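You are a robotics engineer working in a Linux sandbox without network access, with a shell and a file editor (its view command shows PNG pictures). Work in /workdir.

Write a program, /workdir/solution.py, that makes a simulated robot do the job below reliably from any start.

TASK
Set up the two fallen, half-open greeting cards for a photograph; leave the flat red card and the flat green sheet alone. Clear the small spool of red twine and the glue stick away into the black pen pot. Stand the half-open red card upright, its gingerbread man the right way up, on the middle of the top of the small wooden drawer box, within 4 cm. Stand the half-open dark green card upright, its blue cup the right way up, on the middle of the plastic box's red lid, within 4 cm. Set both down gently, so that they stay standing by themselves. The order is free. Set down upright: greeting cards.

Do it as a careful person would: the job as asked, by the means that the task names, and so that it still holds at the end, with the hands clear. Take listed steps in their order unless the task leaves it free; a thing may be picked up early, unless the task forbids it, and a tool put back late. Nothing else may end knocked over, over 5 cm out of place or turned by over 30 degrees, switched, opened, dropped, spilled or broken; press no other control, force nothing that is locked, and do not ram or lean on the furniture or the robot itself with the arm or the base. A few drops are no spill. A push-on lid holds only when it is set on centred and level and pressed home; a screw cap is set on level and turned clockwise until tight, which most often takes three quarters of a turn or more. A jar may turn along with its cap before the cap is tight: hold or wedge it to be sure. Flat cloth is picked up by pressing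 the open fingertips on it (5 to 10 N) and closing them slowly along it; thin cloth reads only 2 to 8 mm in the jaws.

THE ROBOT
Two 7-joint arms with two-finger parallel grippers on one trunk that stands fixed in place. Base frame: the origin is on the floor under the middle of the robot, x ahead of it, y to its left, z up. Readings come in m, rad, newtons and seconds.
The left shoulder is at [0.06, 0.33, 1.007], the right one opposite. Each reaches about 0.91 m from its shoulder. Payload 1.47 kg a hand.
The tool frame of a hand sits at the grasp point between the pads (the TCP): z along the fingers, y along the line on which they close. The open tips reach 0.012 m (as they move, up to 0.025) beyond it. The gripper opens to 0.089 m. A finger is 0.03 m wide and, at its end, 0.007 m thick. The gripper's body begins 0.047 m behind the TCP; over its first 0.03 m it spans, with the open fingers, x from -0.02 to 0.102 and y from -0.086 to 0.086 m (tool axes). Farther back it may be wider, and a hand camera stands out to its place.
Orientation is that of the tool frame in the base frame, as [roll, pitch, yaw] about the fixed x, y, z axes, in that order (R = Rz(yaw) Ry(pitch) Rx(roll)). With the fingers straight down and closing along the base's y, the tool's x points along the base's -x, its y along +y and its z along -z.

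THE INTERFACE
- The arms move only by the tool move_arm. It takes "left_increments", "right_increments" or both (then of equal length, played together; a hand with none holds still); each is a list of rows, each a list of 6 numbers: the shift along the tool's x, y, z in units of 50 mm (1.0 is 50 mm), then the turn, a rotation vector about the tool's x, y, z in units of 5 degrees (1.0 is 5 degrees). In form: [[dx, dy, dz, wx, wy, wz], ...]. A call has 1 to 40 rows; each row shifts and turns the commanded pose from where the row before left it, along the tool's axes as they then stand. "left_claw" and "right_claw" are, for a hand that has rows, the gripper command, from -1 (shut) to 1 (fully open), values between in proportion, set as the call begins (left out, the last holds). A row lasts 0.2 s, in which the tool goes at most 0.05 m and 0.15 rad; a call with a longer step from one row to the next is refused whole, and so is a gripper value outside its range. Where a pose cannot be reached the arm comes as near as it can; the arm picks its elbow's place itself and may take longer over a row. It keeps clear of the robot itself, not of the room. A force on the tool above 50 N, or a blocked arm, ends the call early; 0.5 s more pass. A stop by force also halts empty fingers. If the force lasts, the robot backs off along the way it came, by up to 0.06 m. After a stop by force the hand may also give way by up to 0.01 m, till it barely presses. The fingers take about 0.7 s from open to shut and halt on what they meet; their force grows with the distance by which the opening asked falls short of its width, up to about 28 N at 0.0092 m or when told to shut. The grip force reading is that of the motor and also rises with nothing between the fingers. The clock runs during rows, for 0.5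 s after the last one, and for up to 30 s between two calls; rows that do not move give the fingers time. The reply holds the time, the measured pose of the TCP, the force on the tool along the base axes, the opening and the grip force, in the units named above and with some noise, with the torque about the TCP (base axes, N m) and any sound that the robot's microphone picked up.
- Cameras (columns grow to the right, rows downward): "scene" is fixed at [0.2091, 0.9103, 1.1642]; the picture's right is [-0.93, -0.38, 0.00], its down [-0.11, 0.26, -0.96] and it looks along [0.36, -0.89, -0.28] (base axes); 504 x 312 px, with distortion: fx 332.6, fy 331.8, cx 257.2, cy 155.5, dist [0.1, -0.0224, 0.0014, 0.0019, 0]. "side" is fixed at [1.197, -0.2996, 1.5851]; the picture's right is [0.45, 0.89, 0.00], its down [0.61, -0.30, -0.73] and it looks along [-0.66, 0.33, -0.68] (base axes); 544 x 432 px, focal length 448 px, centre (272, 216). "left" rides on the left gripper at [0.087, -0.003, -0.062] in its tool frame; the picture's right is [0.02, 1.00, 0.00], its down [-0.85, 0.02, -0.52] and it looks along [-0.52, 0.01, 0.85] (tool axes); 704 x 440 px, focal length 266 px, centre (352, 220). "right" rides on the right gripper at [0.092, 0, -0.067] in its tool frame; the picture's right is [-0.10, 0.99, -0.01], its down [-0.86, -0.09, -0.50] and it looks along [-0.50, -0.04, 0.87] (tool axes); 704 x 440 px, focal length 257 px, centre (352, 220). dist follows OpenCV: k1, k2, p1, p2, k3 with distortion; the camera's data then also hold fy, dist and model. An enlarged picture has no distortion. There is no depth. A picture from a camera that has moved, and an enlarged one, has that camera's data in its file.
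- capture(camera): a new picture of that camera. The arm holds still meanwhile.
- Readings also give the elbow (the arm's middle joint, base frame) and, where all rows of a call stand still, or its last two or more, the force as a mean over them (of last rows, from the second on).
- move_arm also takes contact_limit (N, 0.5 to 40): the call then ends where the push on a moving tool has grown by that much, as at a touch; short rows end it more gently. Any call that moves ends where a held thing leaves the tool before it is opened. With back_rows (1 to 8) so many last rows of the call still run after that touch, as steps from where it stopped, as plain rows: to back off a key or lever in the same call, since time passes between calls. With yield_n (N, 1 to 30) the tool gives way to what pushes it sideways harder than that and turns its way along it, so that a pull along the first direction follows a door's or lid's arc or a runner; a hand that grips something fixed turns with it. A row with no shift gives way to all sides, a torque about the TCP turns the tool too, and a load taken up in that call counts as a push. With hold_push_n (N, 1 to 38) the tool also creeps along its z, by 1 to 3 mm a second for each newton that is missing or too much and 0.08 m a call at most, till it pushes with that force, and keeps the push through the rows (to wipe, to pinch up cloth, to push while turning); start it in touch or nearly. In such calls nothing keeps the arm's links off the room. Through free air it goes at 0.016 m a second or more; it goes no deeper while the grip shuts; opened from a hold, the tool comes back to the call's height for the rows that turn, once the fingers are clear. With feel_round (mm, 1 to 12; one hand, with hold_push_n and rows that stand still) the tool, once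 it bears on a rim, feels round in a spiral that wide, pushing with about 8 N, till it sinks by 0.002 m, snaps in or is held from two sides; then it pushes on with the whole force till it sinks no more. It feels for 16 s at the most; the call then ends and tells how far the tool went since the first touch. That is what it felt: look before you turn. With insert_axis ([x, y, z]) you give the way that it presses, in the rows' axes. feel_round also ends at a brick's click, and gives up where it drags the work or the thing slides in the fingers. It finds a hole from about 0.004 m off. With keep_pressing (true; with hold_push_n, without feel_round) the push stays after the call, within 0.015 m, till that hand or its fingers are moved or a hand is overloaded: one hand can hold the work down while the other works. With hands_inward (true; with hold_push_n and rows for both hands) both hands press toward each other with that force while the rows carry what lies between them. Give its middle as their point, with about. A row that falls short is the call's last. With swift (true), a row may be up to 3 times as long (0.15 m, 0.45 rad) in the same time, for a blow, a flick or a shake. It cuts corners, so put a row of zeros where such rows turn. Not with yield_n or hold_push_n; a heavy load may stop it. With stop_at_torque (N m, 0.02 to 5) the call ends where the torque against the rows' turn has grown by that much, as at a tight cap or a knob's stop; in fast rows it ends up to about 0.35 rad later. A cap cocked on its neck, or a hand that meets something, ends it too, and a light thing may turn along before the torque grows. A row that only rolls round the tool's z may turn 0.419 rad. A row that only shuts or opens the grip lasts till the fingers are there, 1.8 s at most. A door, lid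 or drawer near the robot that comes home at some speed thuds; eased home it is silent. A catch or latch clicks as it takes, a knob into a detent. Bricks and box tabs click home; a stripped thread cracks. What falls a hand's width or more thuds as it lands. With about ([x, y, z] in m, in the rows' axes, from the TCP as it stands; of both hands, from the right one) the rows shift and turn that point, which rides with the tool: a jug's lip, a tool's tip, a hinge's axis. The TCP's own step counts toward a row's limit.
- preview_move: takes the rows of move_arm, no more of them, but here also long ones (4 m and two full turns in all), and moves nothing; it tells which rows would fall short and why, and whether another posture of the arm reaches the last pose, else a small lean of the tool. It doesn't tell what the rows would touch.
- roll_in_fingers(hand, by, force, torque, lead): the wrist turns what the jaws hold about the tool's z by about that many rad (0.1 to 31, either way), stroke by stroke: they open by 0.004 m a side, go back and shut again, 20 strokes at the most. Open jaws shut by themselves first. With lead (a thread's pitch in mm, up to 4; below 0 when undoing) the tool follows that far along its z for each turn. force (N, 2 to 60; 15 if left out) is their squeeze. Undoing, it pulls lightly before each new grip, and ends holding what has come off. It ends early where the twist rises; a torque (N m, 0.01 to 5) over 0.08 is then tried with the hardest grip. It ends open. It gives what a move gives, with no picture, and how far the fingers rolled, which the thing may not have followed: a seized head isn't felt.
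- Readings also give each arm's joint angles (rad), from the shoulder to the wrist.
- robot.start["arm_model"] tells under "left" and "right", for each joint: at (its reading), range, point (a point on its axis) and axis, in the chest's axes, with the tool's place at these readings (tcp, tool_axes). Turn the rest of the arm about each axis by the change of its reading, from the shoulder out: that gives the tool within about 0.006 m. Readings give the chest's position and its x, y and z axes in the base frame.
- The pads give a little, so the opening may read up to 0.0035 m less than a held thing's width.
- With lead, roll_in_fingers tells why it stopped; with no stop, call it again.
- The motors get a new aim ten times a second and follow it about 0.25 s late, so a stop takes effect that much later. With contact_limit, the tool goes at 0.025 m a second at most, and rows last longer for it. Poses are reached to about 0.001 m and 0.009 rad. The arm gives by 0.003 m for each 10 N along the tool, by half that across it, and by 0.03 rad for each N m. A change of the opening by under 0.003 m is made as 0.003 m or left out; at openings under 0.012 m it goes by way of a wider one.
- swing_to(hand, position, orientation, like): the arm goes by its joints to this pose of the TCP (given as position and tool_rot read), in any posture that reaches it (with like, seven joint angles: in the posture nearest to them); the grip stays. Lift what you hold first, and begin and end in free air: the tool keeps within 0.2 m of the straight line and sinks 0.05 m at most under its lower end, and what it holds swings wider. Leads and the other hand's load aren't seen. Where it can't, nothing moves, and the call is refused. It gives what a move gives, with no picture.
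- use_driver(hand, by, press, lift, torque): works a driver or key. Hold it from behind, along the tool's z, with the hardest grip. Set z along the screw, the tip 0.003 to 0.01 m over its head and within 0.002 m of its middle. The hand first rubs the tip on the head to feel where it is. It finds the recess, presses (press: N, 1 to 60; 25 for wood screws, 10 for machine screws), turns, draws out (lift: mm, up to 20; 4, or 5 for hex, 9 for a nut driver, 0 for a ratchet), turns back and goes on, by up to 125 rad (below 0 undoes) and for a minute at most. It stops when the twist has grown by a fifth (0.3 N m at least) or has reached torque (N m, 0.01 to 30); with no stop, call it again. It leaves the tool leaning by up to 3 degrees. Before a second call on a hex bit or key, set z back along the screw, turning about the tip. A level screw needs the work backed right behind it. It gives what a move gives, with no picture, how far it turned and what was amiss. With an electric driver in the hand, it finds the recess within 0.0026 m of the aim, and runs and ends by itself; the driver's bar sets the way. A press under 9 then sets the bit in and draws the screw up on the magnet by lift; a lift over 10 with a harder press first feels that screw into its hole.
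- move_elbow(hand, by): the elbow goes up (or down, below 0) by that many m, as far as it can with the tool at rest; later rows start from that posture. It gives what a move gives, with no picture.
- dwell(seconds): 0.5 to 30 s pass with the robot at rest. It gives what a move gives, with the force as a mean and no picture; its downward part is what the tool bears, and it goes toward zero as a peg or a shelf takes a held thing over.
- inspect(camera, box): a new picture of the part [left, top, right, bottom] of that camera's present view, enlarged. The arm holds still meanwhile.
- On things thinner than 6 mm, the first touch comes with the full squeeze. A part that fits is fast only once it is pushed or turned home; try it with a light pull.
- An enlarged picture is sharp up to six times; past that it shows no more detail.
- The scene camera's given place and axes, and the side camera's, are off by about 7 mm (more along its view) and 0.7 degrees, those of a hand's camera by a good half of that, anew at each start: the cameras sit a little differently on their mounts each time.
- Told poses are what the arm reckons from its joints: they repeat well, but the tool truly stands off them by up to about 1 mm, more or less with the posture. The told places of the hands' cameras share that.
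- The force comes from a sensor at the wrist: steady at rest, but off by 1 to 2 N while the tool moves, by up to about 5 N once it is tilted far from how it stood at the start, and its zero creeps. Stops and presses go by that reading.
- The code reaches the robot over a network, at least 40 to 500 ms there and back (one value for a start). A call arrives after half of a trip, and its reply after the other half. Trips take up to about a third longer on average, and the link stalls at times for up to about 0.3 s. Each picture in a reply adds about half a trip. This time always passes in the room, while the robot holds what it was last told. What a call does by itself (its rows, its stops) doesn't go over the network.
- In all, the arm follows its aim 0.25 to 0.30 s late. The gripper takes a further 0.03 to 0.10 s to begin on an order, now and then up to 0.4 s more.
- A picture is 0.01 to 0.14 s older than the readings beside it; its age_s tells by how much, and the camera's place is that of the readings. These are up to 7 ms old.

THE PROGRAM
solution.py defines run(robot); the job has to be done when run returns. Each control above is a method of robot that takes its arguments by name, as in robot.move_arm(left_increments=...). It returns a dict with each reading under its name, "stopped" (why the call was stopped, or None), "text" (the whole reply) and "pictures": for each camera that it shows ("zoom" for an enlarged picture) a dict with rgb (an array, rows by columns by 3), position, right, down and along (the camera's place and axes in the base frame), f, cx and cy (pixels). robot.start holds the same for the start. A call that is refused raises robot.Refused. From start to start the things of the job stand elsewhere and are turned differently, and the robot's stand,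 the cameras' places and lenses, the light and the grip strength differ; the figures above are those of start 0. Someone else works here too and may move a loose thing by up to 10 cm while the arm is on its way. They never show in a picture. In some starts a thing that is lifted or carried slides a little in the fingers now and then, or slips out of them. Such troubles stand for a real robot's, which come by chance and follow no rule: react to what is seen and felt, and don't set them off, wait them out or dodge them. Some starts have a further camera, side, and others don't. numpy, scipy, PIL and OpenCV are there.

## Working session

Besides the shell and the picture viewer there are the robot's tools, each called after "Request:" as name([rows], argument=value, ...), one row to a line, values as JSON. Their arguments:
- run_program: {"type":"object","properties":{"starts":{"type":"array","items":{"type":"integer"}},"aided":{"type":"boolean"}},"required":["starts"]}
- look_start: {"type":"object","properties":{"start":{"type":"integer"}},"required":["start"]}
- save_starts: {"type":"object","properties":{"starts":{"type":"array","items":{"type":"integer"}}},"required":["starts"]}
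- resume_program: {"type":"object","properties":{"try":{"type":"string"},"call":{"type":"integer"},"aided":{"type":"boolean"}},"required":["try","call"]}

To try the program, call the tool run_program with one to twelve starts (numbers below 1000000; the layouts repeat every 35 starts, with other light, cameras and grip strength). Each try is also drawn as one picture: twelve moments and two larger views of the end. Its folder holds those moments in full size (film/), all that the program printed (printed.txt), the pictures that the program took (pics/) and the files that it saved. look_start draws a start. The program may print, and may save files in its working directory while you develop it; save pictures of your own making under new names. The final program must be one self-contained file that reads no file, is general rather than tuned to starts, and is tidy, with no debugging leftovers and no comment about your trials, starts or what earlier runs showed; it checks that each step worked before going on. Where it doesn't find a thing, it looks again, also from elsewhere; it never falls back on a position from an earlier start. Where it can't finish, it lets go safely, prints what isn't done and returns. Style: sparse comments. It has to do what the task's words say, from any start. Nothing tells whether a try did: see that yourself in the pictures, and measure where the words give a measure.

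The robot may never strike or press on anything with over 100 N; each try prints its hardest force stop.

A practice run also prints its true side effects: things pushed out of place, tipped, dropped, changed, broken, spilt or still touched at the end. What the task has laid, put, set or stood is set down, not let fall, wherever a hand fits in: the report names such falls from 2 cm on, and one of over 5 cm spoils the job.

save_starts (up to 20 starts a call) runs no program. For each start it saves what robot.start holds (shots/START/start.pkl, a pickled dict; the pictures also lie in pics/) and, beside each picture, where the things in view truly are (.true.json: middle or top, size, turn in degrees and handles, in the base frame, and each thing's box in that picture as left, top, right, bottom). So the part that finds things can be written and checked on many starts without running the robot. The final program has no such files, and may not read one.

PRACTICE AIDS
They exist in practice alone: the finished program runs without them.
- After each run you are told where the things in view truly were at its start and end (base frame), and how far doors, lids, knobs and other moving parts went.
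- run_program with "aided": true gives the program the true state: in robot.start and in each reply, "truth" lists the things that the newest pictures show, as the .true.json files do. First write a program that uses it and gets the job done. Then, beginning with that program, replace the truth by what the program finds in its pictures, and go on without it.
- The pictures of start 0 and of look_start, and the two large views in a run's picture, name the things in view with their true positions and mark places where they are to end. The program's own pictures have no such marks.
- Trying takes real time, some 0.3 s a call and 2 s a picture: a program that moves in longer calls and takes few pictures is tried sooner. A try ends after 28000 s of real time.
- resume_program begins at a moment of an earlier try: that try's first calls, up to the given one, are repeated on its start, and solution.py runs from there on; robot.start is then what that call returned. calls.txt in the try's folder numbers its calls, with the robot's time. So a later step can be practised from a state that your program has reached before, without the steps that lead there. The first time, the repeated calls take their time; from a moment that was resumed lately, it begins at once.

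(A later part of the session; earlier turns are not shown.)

```bash
cd /workdir && cat src/f_move.py src/g_plan.py
```

```text
# ---------------------------------------------------------------- moving and looking

PARK = np.array([-0.9, -0.5, 0, 2.0, 0, 1.6, 0])
TRAVEL_ROOM = 0.03


class Mover:
    """The robot, and what it knows of its surroundings. A load is a Thing placed in the tool frame."""

    def __init__(self, robot):
        self.robot, self.state = robot, robot.start
        self.arms = {hand: Arm(hand, robot.start) for hand in HANDS}
        self.offsets = {hand: np.eye(4) for hand in HANDS}
        self.commanded = {hand: self.tool(hand) for hand in HANDS}
        self.things, self.loads, self.desk = {}, {}, 0.8

    def tool(self, hand):
        return tool_pose(self.state, hand)

    def joints(self, hand):
        return np.array(self.state[hand + "_joint angles"], float)

    def width(self, hand):
        return float(np.clip(self.state[hand + "_width"], 0, FULL_OPEN))

    def besides(self, *names):
        return [thing for thing in self.things.values() if thing.name not in names]

    def held(self, hand):
        return Thing(self.loads[hand].name, self.tool(hand) @ self.loads[hand].T)

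    def room(self, points, radii, things):
        gaps = np.min([points[..., 2] - self.desk] + [thing.distance(points) for thing in things], 0)
        return (gaps - radii).min(-1)

    def hand_room(self, hand, tools, width, things):
        balls = hand_balls(width, self.arms[hand].mount[:3, 3])
        return self.room(place(tools, balls[:, :3]), balls[:, 3] + 0.004 * (np.arange(len(balls)) >= FINGERS), things)

    def load_room(self, tools, load, things):
        points = place(tools @ load.T, load.shape.body)
        return np.min([np.ones(points.shape[:-1])] + [thing.distance(points) for thing in things], 0).min(-1)

    def arm_room(self, hand, q, things):
        """Room left around the arm: to the things, the robot itself, and whatever hangs high over the desk."""
        arm, other = self.arms[hand], HANDS[hand == "left"]
        centres, radii = arm.balls(q, FULL_OPEN)
        centres, radii = centres[..., FINGERS - 1:, :], radii[FINGERS - 1:]
        gaps = [np.hypot(centres[..., 0] - arm.shoulder[0] + 0.17, centres[..., 1]) - 0.035,
                np.maximum(self.desk + 0.66 - centres[..., 2], 0.62 - np.linalg.norm((centres - arm.shoulder)[..., :2], axis=-1))]
        for side in HANDS:
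            post = solid_distance(centres, pose(self.arms[side].shoulder - 0.12 * Z), np.array([0.065, 0.065, 0.18]), True)
            gaps.append(post + (np.arange(len(radii)) >= len(radii) - 4) * (side == hand))
        near, sizes = self.arms[other].balls(self.joints(other), FULL_OPEN)
        gaps += [np.linalg.norm(centres - p, axis=-1) - r - 0.03 for p, r in zip(near[-15:], sizes[-15:])]
        return np.minimum((np.min(gaps, 0) - radii).min(-1), self.room(centres[..., -9:, :], radii[-9:] + 0.01, things))

    def free_room(self, hand, q):
        tools, things = self.arms[hand].forward(q)[0], self.besides()
        room = np.minimum(self.hand_room(hand, tools, self.width(hand), things), self.arm_room(hand, q, things) + 0.02)
        if hand in self.loads:
            low = place(tools @ self.loads[hand].T, self.loads[hand].shape.hull)[..., 2].min(-1) - self.desk
            room = np.min([room, low - 0.02, self.load_room(tools, self.loads[hand], things)], 0)
        return room

    def move(self, hand, goals, step=0.025, touch=None):
        """Straight moves of the tool. True if they ended at a touch."""
        rows, at = [], self.commanded[hand]
        for goal in goals:
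            length, angle = gap(at, goal)
            for T in glide(at, goal, int(max(length / step, angle / min(0.1, 4 * step))) + 1):
                rows.append([*(T[:3, 3] - at[:3, 3]) @ at[:3, :3] / 0.05, *turn_of(at[:3, :3].T @ T[:3, :3]) / np.radians(5)])
                at = T
        for k in range(0, len(rows), 40):
            more = {"contact_limit": touch} if touch else {}
            self.state = self.robot.move_arm(**{hand + "_increments": np.array(rows[k:k + 40]).tolist()}, **more)
            self.commanded[hand] = self.tool(hand)
            if self.state["stopped"]:
                if touch and "as was asked" in self.state["stopped"]:
                    return True
                raise Trouble(f"the {hand} arm stopped: {self.state['stopped']}")
        length, angle = gap(self.tool(hand), at)
        if length > 0.006 or angle > 0.05:
            raise Trouble(f"the {hand} arm fell short")
        self.commanded[hand] = at
        return False

    def grip(self, hand, width):
        claw = float(np.clip(2 * width / FULL_OPEN - 1, -1, 1))
        self.state = self.robot.move_arm(**{hand + "_increments": [[0.0] * 6] * 5, hand + "_claw": claw})

    def raised(self, hand, q):
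        arm = self.arms[hand]
        T = arm.forward(q)[0]
        return arm.solve(shifted(T, 0.13 * Z + 0.12 * (arm.shoulder - T[:3, 3]) * (1, 1, 0)), q[None], 12)[0][0]

    def route_room(self, hand, route):
        """The least room on a way by joints; a way that the robot might not take as it is counts as tight."""
        rooms = []
        for a, b in zip(route, route[1:]):
            t = np.linspace(0, 1, 8 + int(14 * np.abs(b - a).max()))[:, None]
            q = a + (b - a) * t
            p = self.arms[hand].forward(q)[0][:, :3, 3]
            stray = np.linalg.norm(p - p[0] - (p[-1] - p[0]) * t, axis=1).max()
            sink = min(p[0, 2], p[-1, 2]) - p[:, 2].min()
            rooms += [self.free_room(hand, q).min(), TRAVEL_ROOM + 0.1 * min(0.18 - stray, 3 * (0.04 - sink))]
        return min(rooms)

    def route(self, hand, goal):
        """Postures that lead to this one round everything that is known, or None."""
        start = self.joints(hand)
        lifted, above = self.raised(hand, start), self.raised(hand, goal)
        between = self.raised(hand, (lifted + above) / 2)
        enough = min(TRAVEL_ROOM, self.free_room(hand, np.array([start, goal])).min() - 0.003)
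        best, most = None, min(enough, 0.01)
        for vias in ([], [self.raised(hand, (start + goal) / 2)], [lifted], [above], [lifted, above], [lifted, between, above],
                     [lifted, self.raised(hand, lifted), self.raised(hand, above), above], [lifted, PARK, above]):
            room = self.route_room(hand, [start, *vias, goal])
            if room >= most:
                best, most = [*vias, goal], room
            if room >= enough:
                break
        return best

    def swing(self, hand, q, splits=3):
        T = self.arms[hand].forward(q)[0]
        try:
            self.state = self.robot.swing_to(hand=hand, position=T[:3, 3].tolist(), like=q.tolist(),
                                             orientation=Rotation.from_matrix(T[:3, :3]).as_euler("xyz").tolist())
        except self.robot.Refused as refusal:
            if not splits:
                raise Trouble(f"the {hand} arm can't swing there: {refusal}") from None
            self.swing(hand, (self.joints(hand) + q) / 2, splits - 1)
            self.swing(hand, q, splits - 1)
        self.commanded[hand] = self.tool(hand)
        if self.state["stopped"]:
            raise Trouble(f"the {hand} arm stopped: {self.state['stopped']}")

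    def travel(self, hand, goal):
        if np.abs(goal - self.joints(hand)).max() < 0.06:
            return
        route = self.route(hand, goal)
        if route is None:
            raise Trouble(f"no free way for the {hand} arm")
        for q in route:
            self.swing(hand, q)

    def bring(self, hand, goal):
        self.travel(HANDS[hand == "left"], PARK)
        self.travel(hand, goal)

    def look(self, hand, thing=None):
        """A picture from this hand, enlarged round the thing if one is given."""
        picture = self.robot.start["pictures"][hand]
        size = np.array(picture["rgb"].shape[1::-1])
        low, high = np.zeros(2), size
        if thing is not None:
            camera = self.tool(hand) @ self.arms[hand].mount
            points = (thing.hull - camera[:3, 3]) @ camera[:3, :3]
            depth = np.maximum(points[:, 2:], 0.02)
            pixels = np.clip(points[:, :2] / depth * picture["f"] + (picture["cx"], picture["cy"]), 0, size)
            span = size * np.clip(((np.ptp(pixels, axis=0) + 0.04 * picture["f"] / depth.mean()) / size).max(), 0.18, 1)
            low = np.clip((pixels.min(0) + pixels.max(0) - span) / 2, 0, size - span)
            high = low + span
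        zoom = self.robot.inspect(camera=hand, box=[int(round(v)) for v in (*low, *high)])["pictures"]["zoom"]
        view = View(zoom, hand, self.tool(hand), self.width(hand))
        view.T = view.told @ self.offsets[hand]
        return view

    def aims(self, hand, eyes, targets, downs):
        """Tool poses that put the camera at the eyes, with the targets a little above the picture's middle."""
        cameras = [pose(eye, axes(target - eye, np.cross(down, target - eye)) @ turn(-0.15 * X))
                   for eye, target, down in zip(eyes, targets, downs)]
        return np.array(cameras) @ np.linalg.inv(self.arms[hand].mount)

    def look_round(self, thing, count=2, slope=0.6, distance=0.36, whole=False, start_with=()):
        """Pictures of a thing from several directions that nothing known blocks; slope: their lean from upright."""
        target, others = thing.centre, self.besides(thing.name, "pen pot")
        hands = [hand for hand in HANDS if hand not in self.loads]
        hand = min(hands, key=lambda h: np.linalg.norm(target - self.arms[h].shoulder))
        self.travel(HANDS[hand == "left"], PARK)
        arm, ways, eyes, downs = self.arms[hand], [], [], []
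        back = unit((arm.shoulder - target) * (1, 1, 0))
        for lean in (slope, slope + 0.3):
            for way in np.sin(lean) * heading(np.arange(10) * np.pi / 5) + np.cos(lean) * Z:
                for reach in (distance, distance + 0.14):
                    for down in (back, turn(1.1 * Z) @ back, turn(-1.1 * Z) @ back):
                        ways.append(way), eyes.append(target + reach * way), downs.append(down - 0.5 * Z)
        ways, eyes = np.array(ways), np.array(eyes)
        index, q = arm.postures(self.aims(hand, eyes, [target] * len(eyes), downs), 1)
        sights = target + (eyes[index, None] - target) * np.linspace(0.04, 0.7, 30)[:, None]
        hidden = np.min([np.ones(len(q))] + [other.distance(sights).min(1) for other in others], 0)
        cost = (arm.strain(q) + 5 * np.linalg.norm(eyes[index] - target, axis=1) - 2 * ways[index, 2]
                + 2 * ramp(hidden, 0.025, 0.005) + 100 * (self.free_room(hand, q) < 0.05))
        views = list(start_with)
        while len(views) < count and len(q):
            alike = sum(4 * ramp(ways[index] @ unit(view.eye - target), np.cos(1.5 * slope), 1) for view in views)
            k = np.argmin(cost + alike + 0.2 * np.abs(q - self.joints(hand)).max(1))
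            if cost[k] > 50:
                break
            cost[k] += 100
            try:
                self.travel(hand, q[k])
            except Trouble:
                continue
            views.append(self.look(hand, None if whole else thing))
        if not views:
            raise Trouble(f"no view of the {thing.name}")
        return views


# ---------------------------------------------------------------- planning

GOALS = {"glue stick": "pen pot", "spool": "pen pot", "red card": "drawer box", "green card": "lid"}
SUPPORTS = {"drawer box": BOX_TOP, "lid": LID_FLOOR, "pen pot": POT_FLOOR}
THICKNESS = {"glue stick": 2 * STICK_RADIUS, "spool": 2 * SPOOL_RADIUS, "red card": 0.001, "green card": 0.001}
TILTS = np.radians([0, 14, -14, 28, -28, 42, -42])
HOPELESS, LIFT, BITE = 50, 0.16, 0.016

# hover and last: the postures before and after; load: the thing's pose in the tool frame
Option = namedtuple("Option", "cost hand tool load hover last")


def opening(name):
    return THICKNESS[name] + 0.023


def card_grasps(card):
    """Tool poses on the upper outer corner of either leaf, the card's pose in the fingers, and a cost.

    In a tight place the fingers come in more steeply than the leaf lies; it lines up as it is lifted.
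    """
    for side in (-1, 1):
        along, normal = leaf(side)
        on_top = card.T[2, :3] @ normal > 0.5
        for slope in np.radians([5, 22, 38, 50, 62, 76, 90]):
            back = np.cos(slope) * along + np.sin(slope) * Z
            for camera_above in (True, False):
                x = (np.cos(slope) * Z - np.sin(slope) * along) * (1 if camera_above else -1)
                T = pose(0.081 * along + 0.121 * Z + 0.025 * back, axes(-back, x))
                for steeper in (0, 0.17, 0.33, 0.5, 0.68)[:5 if on_top else 1]:
                    R, pivot = turn(side * steeper * Z), 0.093 * along
                    cost = 1.5 * (slope - 0.8) ** 2 + 2 * steeper + 6 * steeper ** 2 + 2 * (not camera_above)
                    yield card.T @ pose(pivot - R @ pivot, R) @ T, np.linalg.inv(T), cost


def round_grasps(thing):
    """The same for either end of the stick or the spool, upright or lying."""
    height, up = 2 * thing.shape.half[2], thing.T[2, :3]
    upright, small = abs(up[2]) > 0.9, thing.name == "spool"
    tilts = TILTS if upright else np.radians([90, -90] if small else [55, -55, 70, -70])
    for end in (1, -1):
        E = thing.T @ pose(height * (end + 1) / 2 * Z, axes(end * Z, X if upright else up))
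        for tilt in tilts:
            sin = np.sin(abs(tilt))
            for side in heading(np.arange(12) * np.pi / 6 if upright else np.array([-0.4, 0, 0.4])):
                back = np.cos(tilt) * Z + sin * side
                R = axes(-back, (1 if tilt >= 0 else -1) * (sin * Z - np.cos(tilt) * side))
                tool = E @ pose(tip_reach(THICKNESS[thing.name]) * back - BITE * Z - 0.003 * sin ** 4 * side, R)
                yield tool, np.linalg.inv(tool) @ thing.T, 0.5 * tilt ** 2


def way_out(tools, back, up):
    """From these poses back along the fingers and then straight up, in six steps."""
    behind = shifted(tools, -back * tools[..., :3, 2])
    return np.concatenate([glide(tools, behind, 3), glide(behind, shifted(behind, up * Z), 3)], -3)


def way_up(tools, height):
    return glide(tools, shifted(tools, height * Z), 5)


def lift_off(tools, loads, thing):
    """Up from the grasp; a card that is gripped more steeply than it lies first swings about its fold."""
    free = shifted(tools, thing.T[:3, 3] - (tools @ loads)[..., :3, 3])
    return np.concatenate([glide(tools, free, 2), way_up(free, LIFT)], -3)


def approach(tools):
    return way_out(tools, 0.046, 0.07)


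def departure(tools):
    return way_out(tools, 0.06, 0.07)


def standing_pose(support, yaw):
    R = turn(yaw * Z)
    return pose(support.T[:3, 3] + SUPPORTS[support.name] * Z - R @ (0.051 * X), R)


def pot_spots(pot, inside, load, turns, aside):
    """For each turn of the tool, the lowest pose to let the load go in the pot, and its cost.

    The first thing goes toward the wall on the side `aside`, to leave room for the second.
    """
    hand = hand_balls(THICKNESS[load.name] + 0.005, np.zeros(3))[:FINGERS + 12]
    fingers = hand[:FINGERS].reshape(2, -1, 4)
    body = place(load.T, load.shape.body)
    balls = np.vstack([hand, ((fingers[:, 1:] + fingers[:, :-1]) / 2).reshape(-1, 4), np.c_[body, np.zeros(len(body))]])
    shifts = np.array([(x, y, 0) for x in range(-9, 10) for y in range(-9, 10) if x * x + y * y < 83]) * 0.0025
    rim, floor = pot.T[2, 3] + POT_HEIGHT, pot.T[2, 3] + POT_FLOOR
    filling = [(p, thing.shape.half[0] * (1.2 if thing.name == "spool" else 1)) for thing in inside for p in place(
        thing.T, thing.shape.centre + np.linspace(-1, 1, 7)[:, None] * (thing.shape.half[2] - 0.7 * thing.shape.half[0]) * Z)]
    tools, costs = [], []
    for R in turns:
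        origins = (pot.T[:3, 3] + shifts - R @ load.centre) * (1, 1, 0)
        points = (origins[:, None] + balls[:, :3] @ R.T).astype(np.float32)
        apart = [np.hypot(points[..., 0] - p[0], points[..., 1] - p[1]) for p in [pot.T[:3, 3]] + [p for p, _ in filling]]
        wall = np.maximum(0, np.maximum(POT_BORE - apart[0], apart[0] - POT_RADIUS))
        heights = []
        for margin in (0.0025, 0.0045):
            size = balls[:, 3] + margin
            lowest = np.where(wall < size, rim + np.sqrt(np.maximum(0, size ** 2 - wall ** 2)), floor + balls[:, 3])
            for (p, radius), d in zip(filling, apart[1:]):
                clear = (size + radius - 0.001) ** 2 - d ** 2
                lowest = np.maximum(lowest, (clear > 0) * (p[2] + np.sqrt(np.abs(clear))))
            heights.append((lowest - points[..., 2]).max(1))
        falls = np.array(heights) + (body @ R[2]).min() - floor
        cost = 10 * falls[0] + 20 * np.minimum(falls[1], falls[0] + 0.03)
        axis = R @ load.T[:3, 2]
        if not inside:
            foot = shifts - load.shape.half[2] * np.sign(axis[2]) * axis * (1, 1, 0)
            cost += 1 + 40 * falls[0] - 30 * np.linalg.norm(foot, axis=1) - 15 * foot @ aside
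        k = np.argmin(cost)
        tools.append(pose(origins[k] + heights[0][k] * Z, R))
        costs.append(cost[k] + 2 * (1 - abs(axis[2])) + 2 * HOPELESS * (falls[0][k] > 0.085))
    return np.array(tools), np.array(costs)


class Planner(Mover):
    def __init__(self, robot):
        super().__init__(robot)
        self.failed = {name: [] for name in GOALS}  # tool poses of grasps that didn't work

    def within_reach(self, hand, tools):
        return np.linalg.norm(tools[:, :3, 3] - 0.22 * tools[:, :3, 2] - self.arms[hand].shoulder, axis=1) < 0.78

    def toward(self, hand, thing):
        return unit((self.arms[hand].shoulder - thing.centre) * (1, 1, 0))

    def options(self, hand, tools, loads, costs, first, second):
        """Postures from which the arm can follow both paths; it comes in along `first` and leaves along `second`."""
        arm, keep = self.arms[hand], np.flatnonzero(self.within_reach(hand, tools) & (costs < HOPELESS))
        if not len(keep):
            return []
        keep = keep[np.argsort(costs[keep])[:80]]
        index, q = arm.postures(tools[keep], 2)
        index = keep[index]
        (way_in, strain_in), (way_off, strain_off) = arm.follow(q, first[index]), arm.follow(q, second[index])
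        cost = costs[index] + np.maximum(strain_in, strain_off)
        for k in np.flatnonzero(cost < HOPELESS):
            room = self.arm_room(hand, np.vstack([q[k], way_in[k, 1::2], way_off[k, ::2]]), self.besides()).min()
            cost[k] += 2 * ramp(room, 0.04, 0) + HOPELESS * (room < 0)
        return [Option(cost[k], hand, tools[index[k]], loads[index[k]], way_in[k, -1], way_off[k, -1])
                for k in np.argsort(cost) if cost[k] < HOPELESS]

    def picks(self, hand, thing):
        tools, loads, costs = map(np.array, zip(*(card_grasps if thing.name in CARDS else round_grasps)(thing)))
        width, others = opening(thing.name), self.besides(thing.name)
        coming, lift = approach(tools), lift_off(tools, loads, thing)
        poses = np.concatenate([tools[:, None], coming, lift], 1)
        room = self.hand_room(hand, poses, width, others).min(1)
        beside = self.hand_room(hand, shifted(poses, 0.02 * Z), width, others).min(1)
        cramped = np.minimum(room, self.hand_room(hand, poses[:, :7], width, [thing]).min(1)) < 0.001
        costs += 2 * ramp(room, 0.012, 0) + ramp(beside, 0.025, 0) + HOPELESS * cramped
        for failed in self.failed[thing.name]:
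            costs += 1.5 * ramp(np.linalg.norm(tools[:, :3, :3] - failed[:3, :3], axis=(1, 2)), 0.8, 0)
        return self.options(hand, tools, loads, costs, coming, lift)

    def contents(self):
        return [self.things[name] for name in SMALL if self.is_done(name)]

    def pot_places(self, hand, load):
        pot = self.things["pen pot"]
        axis, back = load.T[:3, 2] * np.sign(load.T[:3, 2] @ load.centre), self.toward(hand, pot)
        plumb = -np.arctan2(axis[0], axis[2])
        tilts = plumb + np.array([0, 0.08, -0.08, 0.15, -0.15]) if load.name == "glue stick" else np.r_[plumb, TILTS]
        turns = np.array([turn(a * Z) @ axes(-Z, back) @ turn(tilt * Y) for a in np.arange(12) * np.pi / 6 for tilt in tilts])
        near = self.within_reach(hand, np.array([pose(pot.centre + 0.04 * Z, R) for R in turns]))
        turns = turns[near & (turns[:, :, 2] @ back < 0.1) & (turns[:, 2, 2] < -0.2)]
        if not len(turns):
            return []
        tools, costs = pot_spots(pot, self.contents(), load, turns, back)
        others = [thing for thing in self.besides(load.name) if np.linalg.norm(thing.centre - pot.centre) > POT_RADIUS + 0.01]
        path = way_up(tools, 0.13)
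        room = self.hand_room(hand, np.concatenate([tools[:, None], path], 1), opening(load.name), others).min(1)
        costs += ramp(room, 0.03, 0) + HOPELESS * (room < 0.005)
        return self.options(hand, tools, [load.T] * len(tools), costs, path, path)

    def card_places(self, hand, load):
        """The card stands along the lid, inside its rim, and rather shows its front to the robot."""
        target = self.things[GOALS[load.name]]
        angles = np.arange(24) * np.pi / 12
        cards = np.array([standing_pose(target, np.arctan2(target.T[1, 0], target.T[0, 0]) + a) for a in angles])
        tools = cards @ np.linalg.inv(load.T)
        costs = 0.4 * (1 - cards[:, :3, :3] @ leaf(-1)[1] @ unit(-target.centre * (1, 1, 0)))
        if target.name == "lid":
            costs += np.interp(np.abs(np.sin(angles)), (0.1, 0.26, 0.5), (0, 4, HOPELESS))
        coming, leaving = way_up(tools, 0.07), departure(tools)
        poses = np.concatenate([tools[:, None], coming, leaving], 1)
        room = np.minimum(self.hand_room(hand, poses, opening(load.name), self.besides(load.name)).min(1),
                          self.load_room(coming, load, self.besides(load.name, target.name)).min(1))
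        costs += ramp(room, 0.03, 0) + HOPELESS * (room < 0.005)
        return self.options(hand, tools, [load.T] * len(tools), costs, coming, leaving)

    def places(self, hand, load):
        return (self.card_places if load.name in CARDS else self.pot_places)(hand, load)

    def plan(self, name):
        """The best way to pick the thing up such that the same hand can set it down, or None."""
        best, least = None, HOPELESS
        for hand in HANDS:
            places = {}
            for pick in self.picks(hand, self.things[name]):
                if pick.cost > least:
                    break
                load = Thing(name, pick.load)
                hold = tuple(np.round(np.r_[load.centre, load.T[:3, 2]], 3))
                if hold not in places:
                    places[hold] = self.places(hand, load)
                for option in places[hold]:
                    cost = pick.cost + option.cost + 0.25 * np.linalg.norm(option.hover - pick.last)
                    if cost < least:
                        best, least = pick._replace(cost=cost), cost
        return best

    def is_covered(self, name):
        above = [place(other.T, other.shape.body) - drop * Z for other in self.besides(name)
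                 for drop in np.arange(0.01, 0.1, 0.01)]
        return self.things[name].distance(np.vstack(above)).min() < -0.004

    def is_done(self, name):
        if name not in self.things or GOALS[name] not in self.things:
            return False
        thing, target = self.things[name], self.things[GOALS[name]]
        off = thing.centre - target.T[:3, 3]
        if target.name == "pen pot":
            return np.hypot(*off[:2]) < POT_BORE and off[2] < POT_HEIGHT
        return (np.hypot(*off[:2]) < 0.03 and thing.T[2, 2] > np.cos(0.14)
                and abs(off[2] - CARD_HEIGHT / 2 - SUPPORTS[target.name]) < 0.012)
```

```bash
cd /workdir && cat src/h_track.py src/i_job.py; cat devsrc/log.py
```

```text
# ---------------------------------------------------------------- keeping track of things

DESK = np.array([(0.0, -0.95), (1.0, 0.95)])
# The left camera's place, aim and picture-down heading for an overview; the right one mirrors them.
OVERVIEW = (((0.32, 0.50, 1.28), (0.42, 0.54), -170), ((0.62, 0.32, 1.25), (0.66, 0.28), 110),
            ((0.68, 0.02, 1.24), (0.68, 0.02), 150), ((0.36, 0.04, 1.22), (0.60, 0.04), 160),
            ((0.44, 0.46, 1.20), (0.62, 0.22), -150), ((0.44, 0.18, 1.26), (0.52, 0.22), 60))
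CONVINCING = {"lid": 0.42, "green card": 0.47, "red card": 0.47, "drawer box": 0.3, "pen pot": 0.48,
              "glue stick": 0.33, "spool": 0.29}


class Misplaced(Trouble):
    """A thing is not where it was thought to be."""

    def __init__(self, name):
        super().__init__(f"the {name} isn't where it should be")
        self.name = name


def likeliest(things):
    return max(things, key=lambda thing: thing.score, default=None)


class Tracker(Planner):
    def __init__(self, robot):
        super().__init__(robot)
        self.trusted = set()  # things that a second look has just found unmoved

    def overview(self, sway=0):
        views = []
        for hand, mirror in zip(HANDS, np.array([(1, 1, 1), (1, -1, 1)])):
            cameras = []
            for eye, aim, down in OVERVIEW:
                eye = (eye + 0.05 * sway * heading(2.4 * len(cameras))) * mirror
                along = np.array([*aim, 0.76]) * mirror - eye
                cameras.append(pose(eye, axes(along, np.cross(heading(np.radians(down)) * mirror, along))))
            for q in self.arms[hand].postures(np.array(cameras) @ np.linalg.inv(self.arms[hand].mount), 1)[1]:
                with suppress(Trouble):
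                    self.bring(hand, q)
                    views.append(self.look(hand))
        if not views:
            raise Trouble("no view of the desk")
        return views

    def note(self, thing):
        before = self.things.get(thing.name)
        self.trusted.discard(thing.name)
        if before and np.linalg.norm(thing.centre - before.centre) < 0.006:
            self.trusted.add(thing.name)
        elif before and thing.name == "pen pot":
            for inner in self.contents():
                inner.T = shifted(inner.T, thing.centre - before.centre)
        self.things[thing.name] = thing

    def spot(self, name, views, area, floor, any_way=False, doubt=0.002):
        """Likely poses of a thing that rests on this floor, whose height is in some doubt."""
        others, rests, small = self.besides(name), SHAPES[name].rests, name in SMALL
        tilt, found = 0.2 if name in CARDS else 0.01, []
        for guess in guesses(name, views, others, area, floor, rests if any_way else rests[:1], 8 if small else 5):
            thing = fit(guess, views, others, (0.02, 0.02, doubt, tilt, tilt, 0.3), floor, reaches=NARROW if small else WIDE)
            thing.score *= np.exp(-0.5 * ((thing.hull[:, 2].min() - floor) / (0.008 + 1.2 * doubt)) ** 4)
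            found.append(thing)
        return found

    def in_pot(self, thing):
        return thing.name in SMALL and "pen pot" in self.things and self.things["pen pot"].distance(thing.centre) < 0

    def refit(self, thing, views):
        """The thing near its believed pose; a card is turned over if its picture shows on the other leaf."""
        tilt = 0.1 if thing.name in CARDS or self.in_pot(thing) else 0.01
        others, play = self.besides(thing.name), (0.01, 0.01, 0.003, tilt, tilt, 0.2)
        seen = fit(thing, views, others, play)
        if thing.name in CARDS:
            flipped = fit(Thing(thing.name, thing.T @ FLIP), views, others, play)
            if flipped.score > 1.3 * seen.score:
                return flipped
        return seen

    def examine(self, thing):
        """Take the thing's pose from two new, close pictures. Gives them if they bear it out."""
        views = self.look_round(thing, slope=0.12 if self.in_pot(thing) else 0.6)
        seen = self.refit(thing, views)
        if seen.score < CONVINCING[thing.name]:
            return []
        self.note(seen)
        return views

    def choose(self, name, found):
        """Take the first of the likely poses that a closer look bears out; else the thing counts as lost."""
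        tried = []
        for thing in sorted(found, key=lambda thing: -thing.score):
            if thing.score < 0.6 * CONVINCING[name] or len(tried) == 3:
                break
            if all(np.linalg.norm(thing.centre - other.centre) > 0.01 for other in tried):
                tried.append(thing)
                with suppress(Trouble):
                    if views := self.examine(thing):
                        return views
        self.things.pop(name, None)
        return []

    def search(self, name, views, area, found=()):
        """Look for a thing at rest in any way, on the desk or on what stands there."""
        found = [*found, *self.spot(name, views, area, self.desk, True)]
        for base in self.besides():
            low, high = np.maximum(area[0], base.hull[:, :2].min(0)), np.minimum(area[1], base.hull[:, :2].max(0))
            if name in GOALS and base.name in SUPPORTS and (high - low > 0.02).all():
                found += self.spot(name, views, (low, high), base.T[2, 3] + SUPPORTS[base.name], True)
        return self.choose(name, found)

    def get_bearings(self):
        """Find the desk, the cameras' offsets and the things."""
        views = self.overview()
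        self.desk = desk_height(views, DESK)
        for doubt, names in ((0.01, [name for name in SHAPES if name not in SMALL]), (0.002, SHAPES)):
            self.things = {}
            for name in names:
                best = likeliest(self.spot(name, views, DESK, self.desk, doubt=doubt))
                if best and best.score > 0.6 * CONVINCING[name]:
                    self.things[name] = best
            if not self.things:
                raise Trouble("nothing is seen on the desk")
            calibrate(self.besides(), views, self.offsets)
            self.desk = np.median([thing.hull[:, 2].min() for thing in self.besides("pen pot") or self.besides()])
        close = []
        for name in SHAPES:
            close += self.choose(name, self.spot(name, views, DESK, self.desk)) or self.search(name, views, DESK)
        calibrate(self.besides(), views + close, self.offsets, reaches=(0.004, 0.003, 0.003))
        self.trusted.clear()

    def locate(self, ghost):
        """Look for a thing round the place where it was last known to be."""
        views = self.look_round(ghost, count=3, distance=0.4, whole=True)
        self.search(ghost.name, views, ghost.centre[:2] + np.array([[-0.16], [0.16]]), [self.refit(ghost, views)])

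    def review(self, thing):
        """Look how a thing stands now, and for it if it isn't there."""
        if thing.name in SUPPORTS or not self.examine(thing):
            put_away = thing.name in SMALL and self.is_done(thing.name)
            self.locate(thing)
            if put_away:  # deep in the pot it may be out of sight
                self.things.setdefault(thing.name, thing)

    def look_over(self):
        """Look at the cards and what things were put on or in, and closer at any that seems out of place."""
        views = self.overview()
        for thing in self.besides(*SMALL):
            if self.refit(thing, views).score < CONVINCING[thing.name]:
                self.review(thing)

    def confirm(self, hand, name):
        """One picture from where the hand is, to correct a thing's place a little."""
        thing, view = self.things[name], self.look(hand, self.things[name])
        others = self.besides(name) + ([self.held(hand)] if hand in self.loads else [])
        seen = fit(thing, [view], others, (0.006, 0.006, 0.0005, 0.005, 0.005, 0.08))
        if seen.support > CONVINCING[name] and np.abs(seen.hull - thing.hull).max() < 0.009:
            self.things[name] = seen
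        elif name not in self.trusted:
            raise Misplaced(name)

    def holds(self, hand):
        return self.width(hand) > max(0.0003, THICKNESS[self.loads[hand].name] - 0.008)

    def check_load(self, hand):
        """See that the hand still holds its load, and how it sits in the fingers now."""
        name, tool = self.loads[hand].name, self.tool(hand)
        if name in SMALL and not self.holds(hand):
            raise Misplaced(name)
        views, frame = [self.look(hand, self.held(hand))], tool[:3, :3]
        if name in SMALL:
            seen = fit(self.held(hand), views, [], (0.004, 0.0005, 0.006, 0.005, 0.1, 0.005), frame=frame)
        else:
            seen = likeliest(fit(Thing(name, tool @ pose(R=turn(swing * Y)) @ self.loads[hand].T), views, [],
                                 (0.012, 0.001, 0.012, 0.02, 0.15, 0.02), frame=frame, reaches=WIDE)
                             for swing in (0, 0.12, -0.12, 0.25, -0.25, 0.4, -0.4))
        if seen.support > 0.9 * CONVINCING[name]:
            self.loads[hand] = Thing(name, np.linalg.inv(tool) @ seen.T)
        elif not self.holds(hand):
            raise Misplaced(name)


# ---------------------------------------------------------------- the job

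ATTEMPTS, SEARCHES, ROUNDS = 7, 3, 45


class Job(Tracker):
    def __init__(self, robot):
        super().__init__(robot)
        self.retreat = {}  # for a hand that is down among the things: the poses that lead out again
        self.attempts, self.searches, self.checked = dict.fromkeys(GOALS, 0), 0, False

    def back_off(self, hand):
        self.move(hand, self.retreat.pop(hand, []))

    def take(self, name, pick):
        hand, grasp = pick.hand, np.linalg.inv(self.things[name].T) @ pick.tool
        self.bring(hand, pick.hover)
        self.grip(hand, opening(name))
        for stage in (1, 0):
            self.confirm(hand, name)
            tool = self.things[name].T @ grasp
            path = [tool, *approach(tool)[[2, 5]]]
            self.retreat[hand] = path[stage + 1:]
            if self.move(hand, [path[stage]], step=0.005, touch=4):
                self.failed[name].append(tool)
                raise Trouble(f"the hand touched something on its way to the {name}")
        self.confirm(hand, name)
        self.grip(hand, 0)
        lift = lift_off(tool, pick.load, self.things.pop(name))
        self.loads[hand], self.retreat[hand] = Thing(name, pick.load), lift[-1:]
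        self.trusted.clear()
        if name in SMALL and not self.holds(hand):
            self.failed[name].append(tool)
            raise Misplaced(name)
        self.move(hand, lift[1:3], step=0.008)
        self.back_off(hand)
        self.check_load(hand)

    def carry(self, hand):
        """Bring the load over its goal, and see both again from there."""
        name = self.loads[hand].name
        options = self.places(hand, self.loads[hand]) if GOALS[name] in self.things else []
        self.travel(HANDS[hand == "left"], PARK)
        for option in sorted(options, key=lambda o: o.cost + 0.25 * np.linalg.norm(o.hover - self.joints(hand)))[:6]:
            if self.route(hand, option.hover) is not None:
                self.travel(hand, option.hover)
                self.check_load(hand)
                self.confirm(hand, GOALS[name])
                return option
        raise Trouble(f"there is no way to set the {name} down")

    def put_in(self, hand, option):
        pot, load = self.things["pen pot"], self.loads[hand]
        tools, costs = pot_spots(pot, self.contents(), load, [option.tool[:3, :3]], self.toward(hand, pot))
        if costs[0] > HOPELESS or gap(option.load, load.T)[1] > 0.08:
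            raise Trouble(f"the {load.name} has shifted in the fingers")
        self.retreat[hand] = [shifted(tools[0], 0.13 * Z)]
        self.move(hand, self.retreat[hand])
        self.move(hand, tools, step=0.004, touch=2.5)
        foot = min(place(self.held(hand).T, np.array([0 * Z, 2 * load.shape.centre])), key=lambda p: p[2])
        if foot[2] > pot.T[2, 3] + (POT_HEIGHT if load.name == "spool" else 0.048):
            raise Trouble(f"the {load.name} doesn't go into the pot")
        self.grip(hand, THICKNESS[load.name] + 0.005)
        del self.loads[hand]
        self.things[load.name] = Thing(load.name, pose((*foot[:2], pot.T[2, 3] + POT_FLOOR)))
        self.move(hand, [shifted(self.commanded[hand], 0.05 * Z)], step=0.008)

    def stand(self, hand, option):
        name, planned = self.loads[hand].name, option.tool @ option.load
        card = standing_pose(self.things[GOALS[name]], np.arctan2(planned[1, 0], planned[0, 0]))

        def above(*heights):
            tool = card @ np.linalg.inv(self.loads[hand].T)
            if gap(tool, option.tool)[1] > 0.25:
                raise Trouble(f"the {name} has shifted in the fingers")
            return [shifted(tool, height * Z) for height in heights]

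        self.retreat[hand] = above(0.07)
        self.move(hand, self.retreat[hand], step=0.01)
        if not self.move(hand, above(0.025), step=0.005, touch=3):
            self.check_load(hand)
            if not (self.move(hand, above(0.025, 0.008), step=0.003, touch=3)
                    or self.move(hand, above(-0.012), step=0.0005, touch=1.5)):
                raise Misplaced(GOALS[name])
        self.check_load(hand)
        held = self.held(hand)
        if held.hull[:, 2].min() > card[2, 3] + 0.008 or held.T[2, 2] < np.cos(0.07):
            raise Trouble(f"the {name} doesn't rest on its lower edges")
        self.release(hand)

    def release(self, hand):
        """Open the fingers round a load that rests, and draw them off it."""
        thing = self.held(hand)
        self.grip(hand, opening(thing.name))
        del self.loads[hand]
        self.things[thing.name] = thing
        self.retreat[hand] = departure(self.commanded[hand])[[2, 5]]
        self.move(hand, self.retreat[hand][:1], step=0.008)

    def deliver(self, hand):
        name = self.loads[hand].name
        for _ in range(4):
            try:
                return (self.put_in if name in SMALL else self.stand)(hand, self.carry(hand))
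            except Trouble as trouble:
                if hand not in self.loads or not self.holds(hand):
                    raise
                print("Trying again:", trouble)
                self.back_off(hand)
                self.check_load(hand)
                if isinstance(trouble, Misplaced) and trouble.name in self.things:
                    self.review(self.things[trouble.name])
        raise Trouble(f"the {name} can't be set down")

    def let_go(self, hand):
        """Lower the load until it rests on whatever is below it."""
        drop = self.held(hand).hull[:, 2].min() - self.desk + 0.004
        self.move(hand, [shifted(self.commanded[hand], -drop * Z)], step=0.004, touch=2.5)
        self.release(hand)

    def attempt(self, name, pick):
        hand, ghost = pick.hand, self.things[name]
        try:
            self.take(name, pick)
            self.deliver(hand)
        except Trouble as trouble:
            print("Trying again:", trouble)
            if hand in self.loads and self.holds(hand):
                self.back_off(hand)
                self.bring(hand, pick.last)
                self.let_go(hand)
            elif hand in self.loads:
                ghost = Thing(name, shifted(ghost.T, (self.held(hand).centre - ghost.centre) * (1, 1, 0)))
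                del self.loads[hand]
        self.back_off(hand)
        self.review(self.things.get(name, ghost))

    def advance(self):
        """Do the next thing that needs doing. False once there is none."""
        pending = [name for name in GOALS if not self.is_done(name) and self.attempts[name] < ATTEMPTS]
        for name in sorted((name for name in pending if {name, GOALS[name]} <= set(self.things)), key=self.is_covered):
            if pick := self.plan(name):
                self.attempts[name] += 1
                self.checked = False
                self.attempt(name, pick)
                return True
        if pending and self.searches < SEARCHES:
            self.searches += 1
            views = self.overview(self.searches)
            for name in SHAPES:
                if name in pending or name not in self.things:
                    self.search(name, views, DESK)
        elif not self.checked:
            self.checked = True
            self.look_over()
        else:
            return False
        return True

    def free_hands(self):
        for hand in HANDS:
            if hand in self.loads and not self.holds(hand):
                del self.loads[hand]
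            with suppress(Trouble):
                if hand in self.loads:
                    self.let_go(hand)
                self.back_off(hand)

    def work(self):
        for _ in range(ROUNDS):
            try:
                if not self.things:
                    self.get_bearings()
                if not self.advance():
                    break
            except Trouble as trouble:
                print("Trying again:", trouble)
                self.free_hands()
        for hand in HANDS:
            with suppress(Trouble):
                self.travel(hand, PARK)
        left = [f"the {name} isn't {'in' if name in SMALL else 'standing on'} the {goal}"
                for name, goal in GOALS.items() if not self.is_done(name)]
        print("Not done: " + "; ".join(left) if left else "All done.")


def run(robot):
    Job(robot).work()


# ---------------------------------------------------------------- DEV LOGGING
import pickle,time,traceback
_N={'lid':'lid','green card':'cocoa thank-you card','red card':'gingerbread greeting card','drawer box':'small drawer box','pen pot':'pen pot','glue stick':'glue stick','spool':'twine spool'}
_L=dict(log=[],views=[],fits=[],job=None,truth={},depth=0)
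def _log(*a):
    j=_L['job']; _L['log'].append('%6.1f '%j.state['time_s']+' '.join(str(x) for x in a))
def _r(v,k=1e3): return np.round(np.asarray(v)*k,1).tolist()
class _Robot:
    def __init__(s,r): s._r=r; s.start=r.start; s.Refused=r.Refused
    def __getattr__(s,n):
        f=getattr(s._r,n)
        def g(**k):
            out=f(**k)
            if 'truth' in out: _L['truth']={t['name']:t for t in out['truth']}
            if n=='move_arm':
                h='left' if 'left_increments' in k else 'right'
                _log('   mv',h[0],len(k[h+'_increments']),k.get(h+'_claw',''),k.get('contact_limit',''),_r(out[h+'_position']),'F',_r(out[h+'_ft_force'],1),'w',out[h+'_width'],out['stopped'] or '',[l for l in out['text'].splitlines() if 'sound' in l.lower() or 'thud' in l])
            elif n=='swing_to':
                h=k['hand']; _log('   sw',h[0],_r(out[h+'_position']),'dq %.2f'%np.abs(np.array(out[h+'_joint angles'])-k['like']).max(),'w',out[h+'_width'],out['stopped'] or '')
            return out
        return g
_look=Mover.look
def look(self,hand,thing=None):
    v=_look(self,hand,thing); v.n=len(_L['views']); v.truth=_L['truth']
    _L['views'].append(dict(rgb=cv2.imencode('.png',v.rgb)[1],f=v.f,cx=v.middle[0]+.5,cy=v.middle[1]+.5,position=v.told[:3,3],right=v.told[:3,0],down=v.told[:3,1],along=v.told[:3,2],
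        hand=hand,tool=self.tool(hand),width=self.width(hand),what=thing and thing.name,truth=_L['truth'],T=v.T,things={n:t.T for n,t in self.things.items()},
        held={self.loads[h].name:self.held(h).T for h in self.loads},desk=self.desk))
    return v
Mover.look=look
_fit=fit
def fit(thing,views,others,play,floor=None,**k):
    new=_fit(thing,views,others,play,floor,**k)
    if floor is None and not (_L.get('quiet')):
        t=views[-1].truth.get(_N[thing.name]); st=thing.step_to(new)
        _log('  fit',thing.name,[v.n for v in views],'%.2f/%.2f'%(new.support,new.score),'step',_r(st[:3]),_r(st[3:],57.3),*(['err',_r(new.centre-t['centre']),t.get('tilt')] if t and 'centre' in t else []))
        _L['fits'].append((thing.name,[v.n for v in views],thing.T,new.T,new.score))
    return new
def _wrap(cls,name,show=lambda s,a,r:''):
    f=getattr(cls,name)
    def g(self,*a,**k):
        _log(name,*[x if isinstance(x,str) else x.name for x in a if isinstance(x,(str,Thing))]); t0=time.process_time()
        try: r=f(self,*a,**k)
        except Trouble as e:
            _log(name,'TROUBLE',e); raise
        x=show(self,a,r)
        if x: _log(' ->',x,'cpu %.1f'%(time.process_time()-t0))
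        return r
    setattr(cls,name,g)
_wrap(Planner,'plan',lambda s,a,r:'none' if r is None else '%s %.1f tilt %d steeper %d'%(r.hand,r.cost,np.degrees(np.arccos(min(1,-r.tool[2,2]))),np.degrees(gap(r.tool@r.load,s.things[a[0]].T)[1])))
_wrap(Tracker,'get_bearings',lambda s,a,r:'desk %.4f '%s.desk+' '.join('%s %s'%(n,_r(t.centre)) for n,t in s.things.items()))
_wrap(Tracker,'choose',lambda s,a,r:' '.join('%s %.2f %s'%(t.name[:3],t.score,np.round(t.centre,2)) for t in sorted(a[1],key=lambda t:-t.score)[:3])+' taken'*bool(r))
for _n in ('locate','search','confirm','check_load','overview'): _wrap(Tracker,_n)
for _n in ('take','carry','put_in','stand','let_go','review','look_over','free_hands'):
    if hasattr(Job,_n): _wrap(Job,_n)
_cl=Tracker.check_load
def _cl2(self,hand):
    b=self.held(hand); n0=len(_L['fits']); k0=len(_L['log'])
    try: _cl(self,hand)
    finally:
        F=_L['fits'][n0:]
        if len(F)>1:
            k=int(np.argmax([f[4] for f in F])); del _L['fits'][n0:]; _L['fits'].append(F[k])
            lines=_L['log'][k0:]; fl=[l for l in lines if ' fit ' in l]; del _L['log'][k0:]
            st=b.step_to(Thing(b.name,F[k][3])); _L['log']+=[l for l in lines if ' fit ' not in l]+[fl[k]+' #%d slid %s %s'%(k,_r(st[:3]),_r(st[3:],57.3))]
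Tracker.check_load=_cl2
_init=Job.__init__
def _i(self,robot): _init(self,robot); _L['job']=self
Job.__init__=_i
_run=run
def run(robot):
    try: _run(_Robot(robot))
    except Exception:
        traceback.print_exc(limit=-4); _log(traceback.format_exc())
    finally:
        open('log.txt','w').write('\n'.join(_L['log'])+'\n')
        pickle.dump(dict(views=_L['views'],fits=_L['fits']),open('views.pkl','wb'))
```

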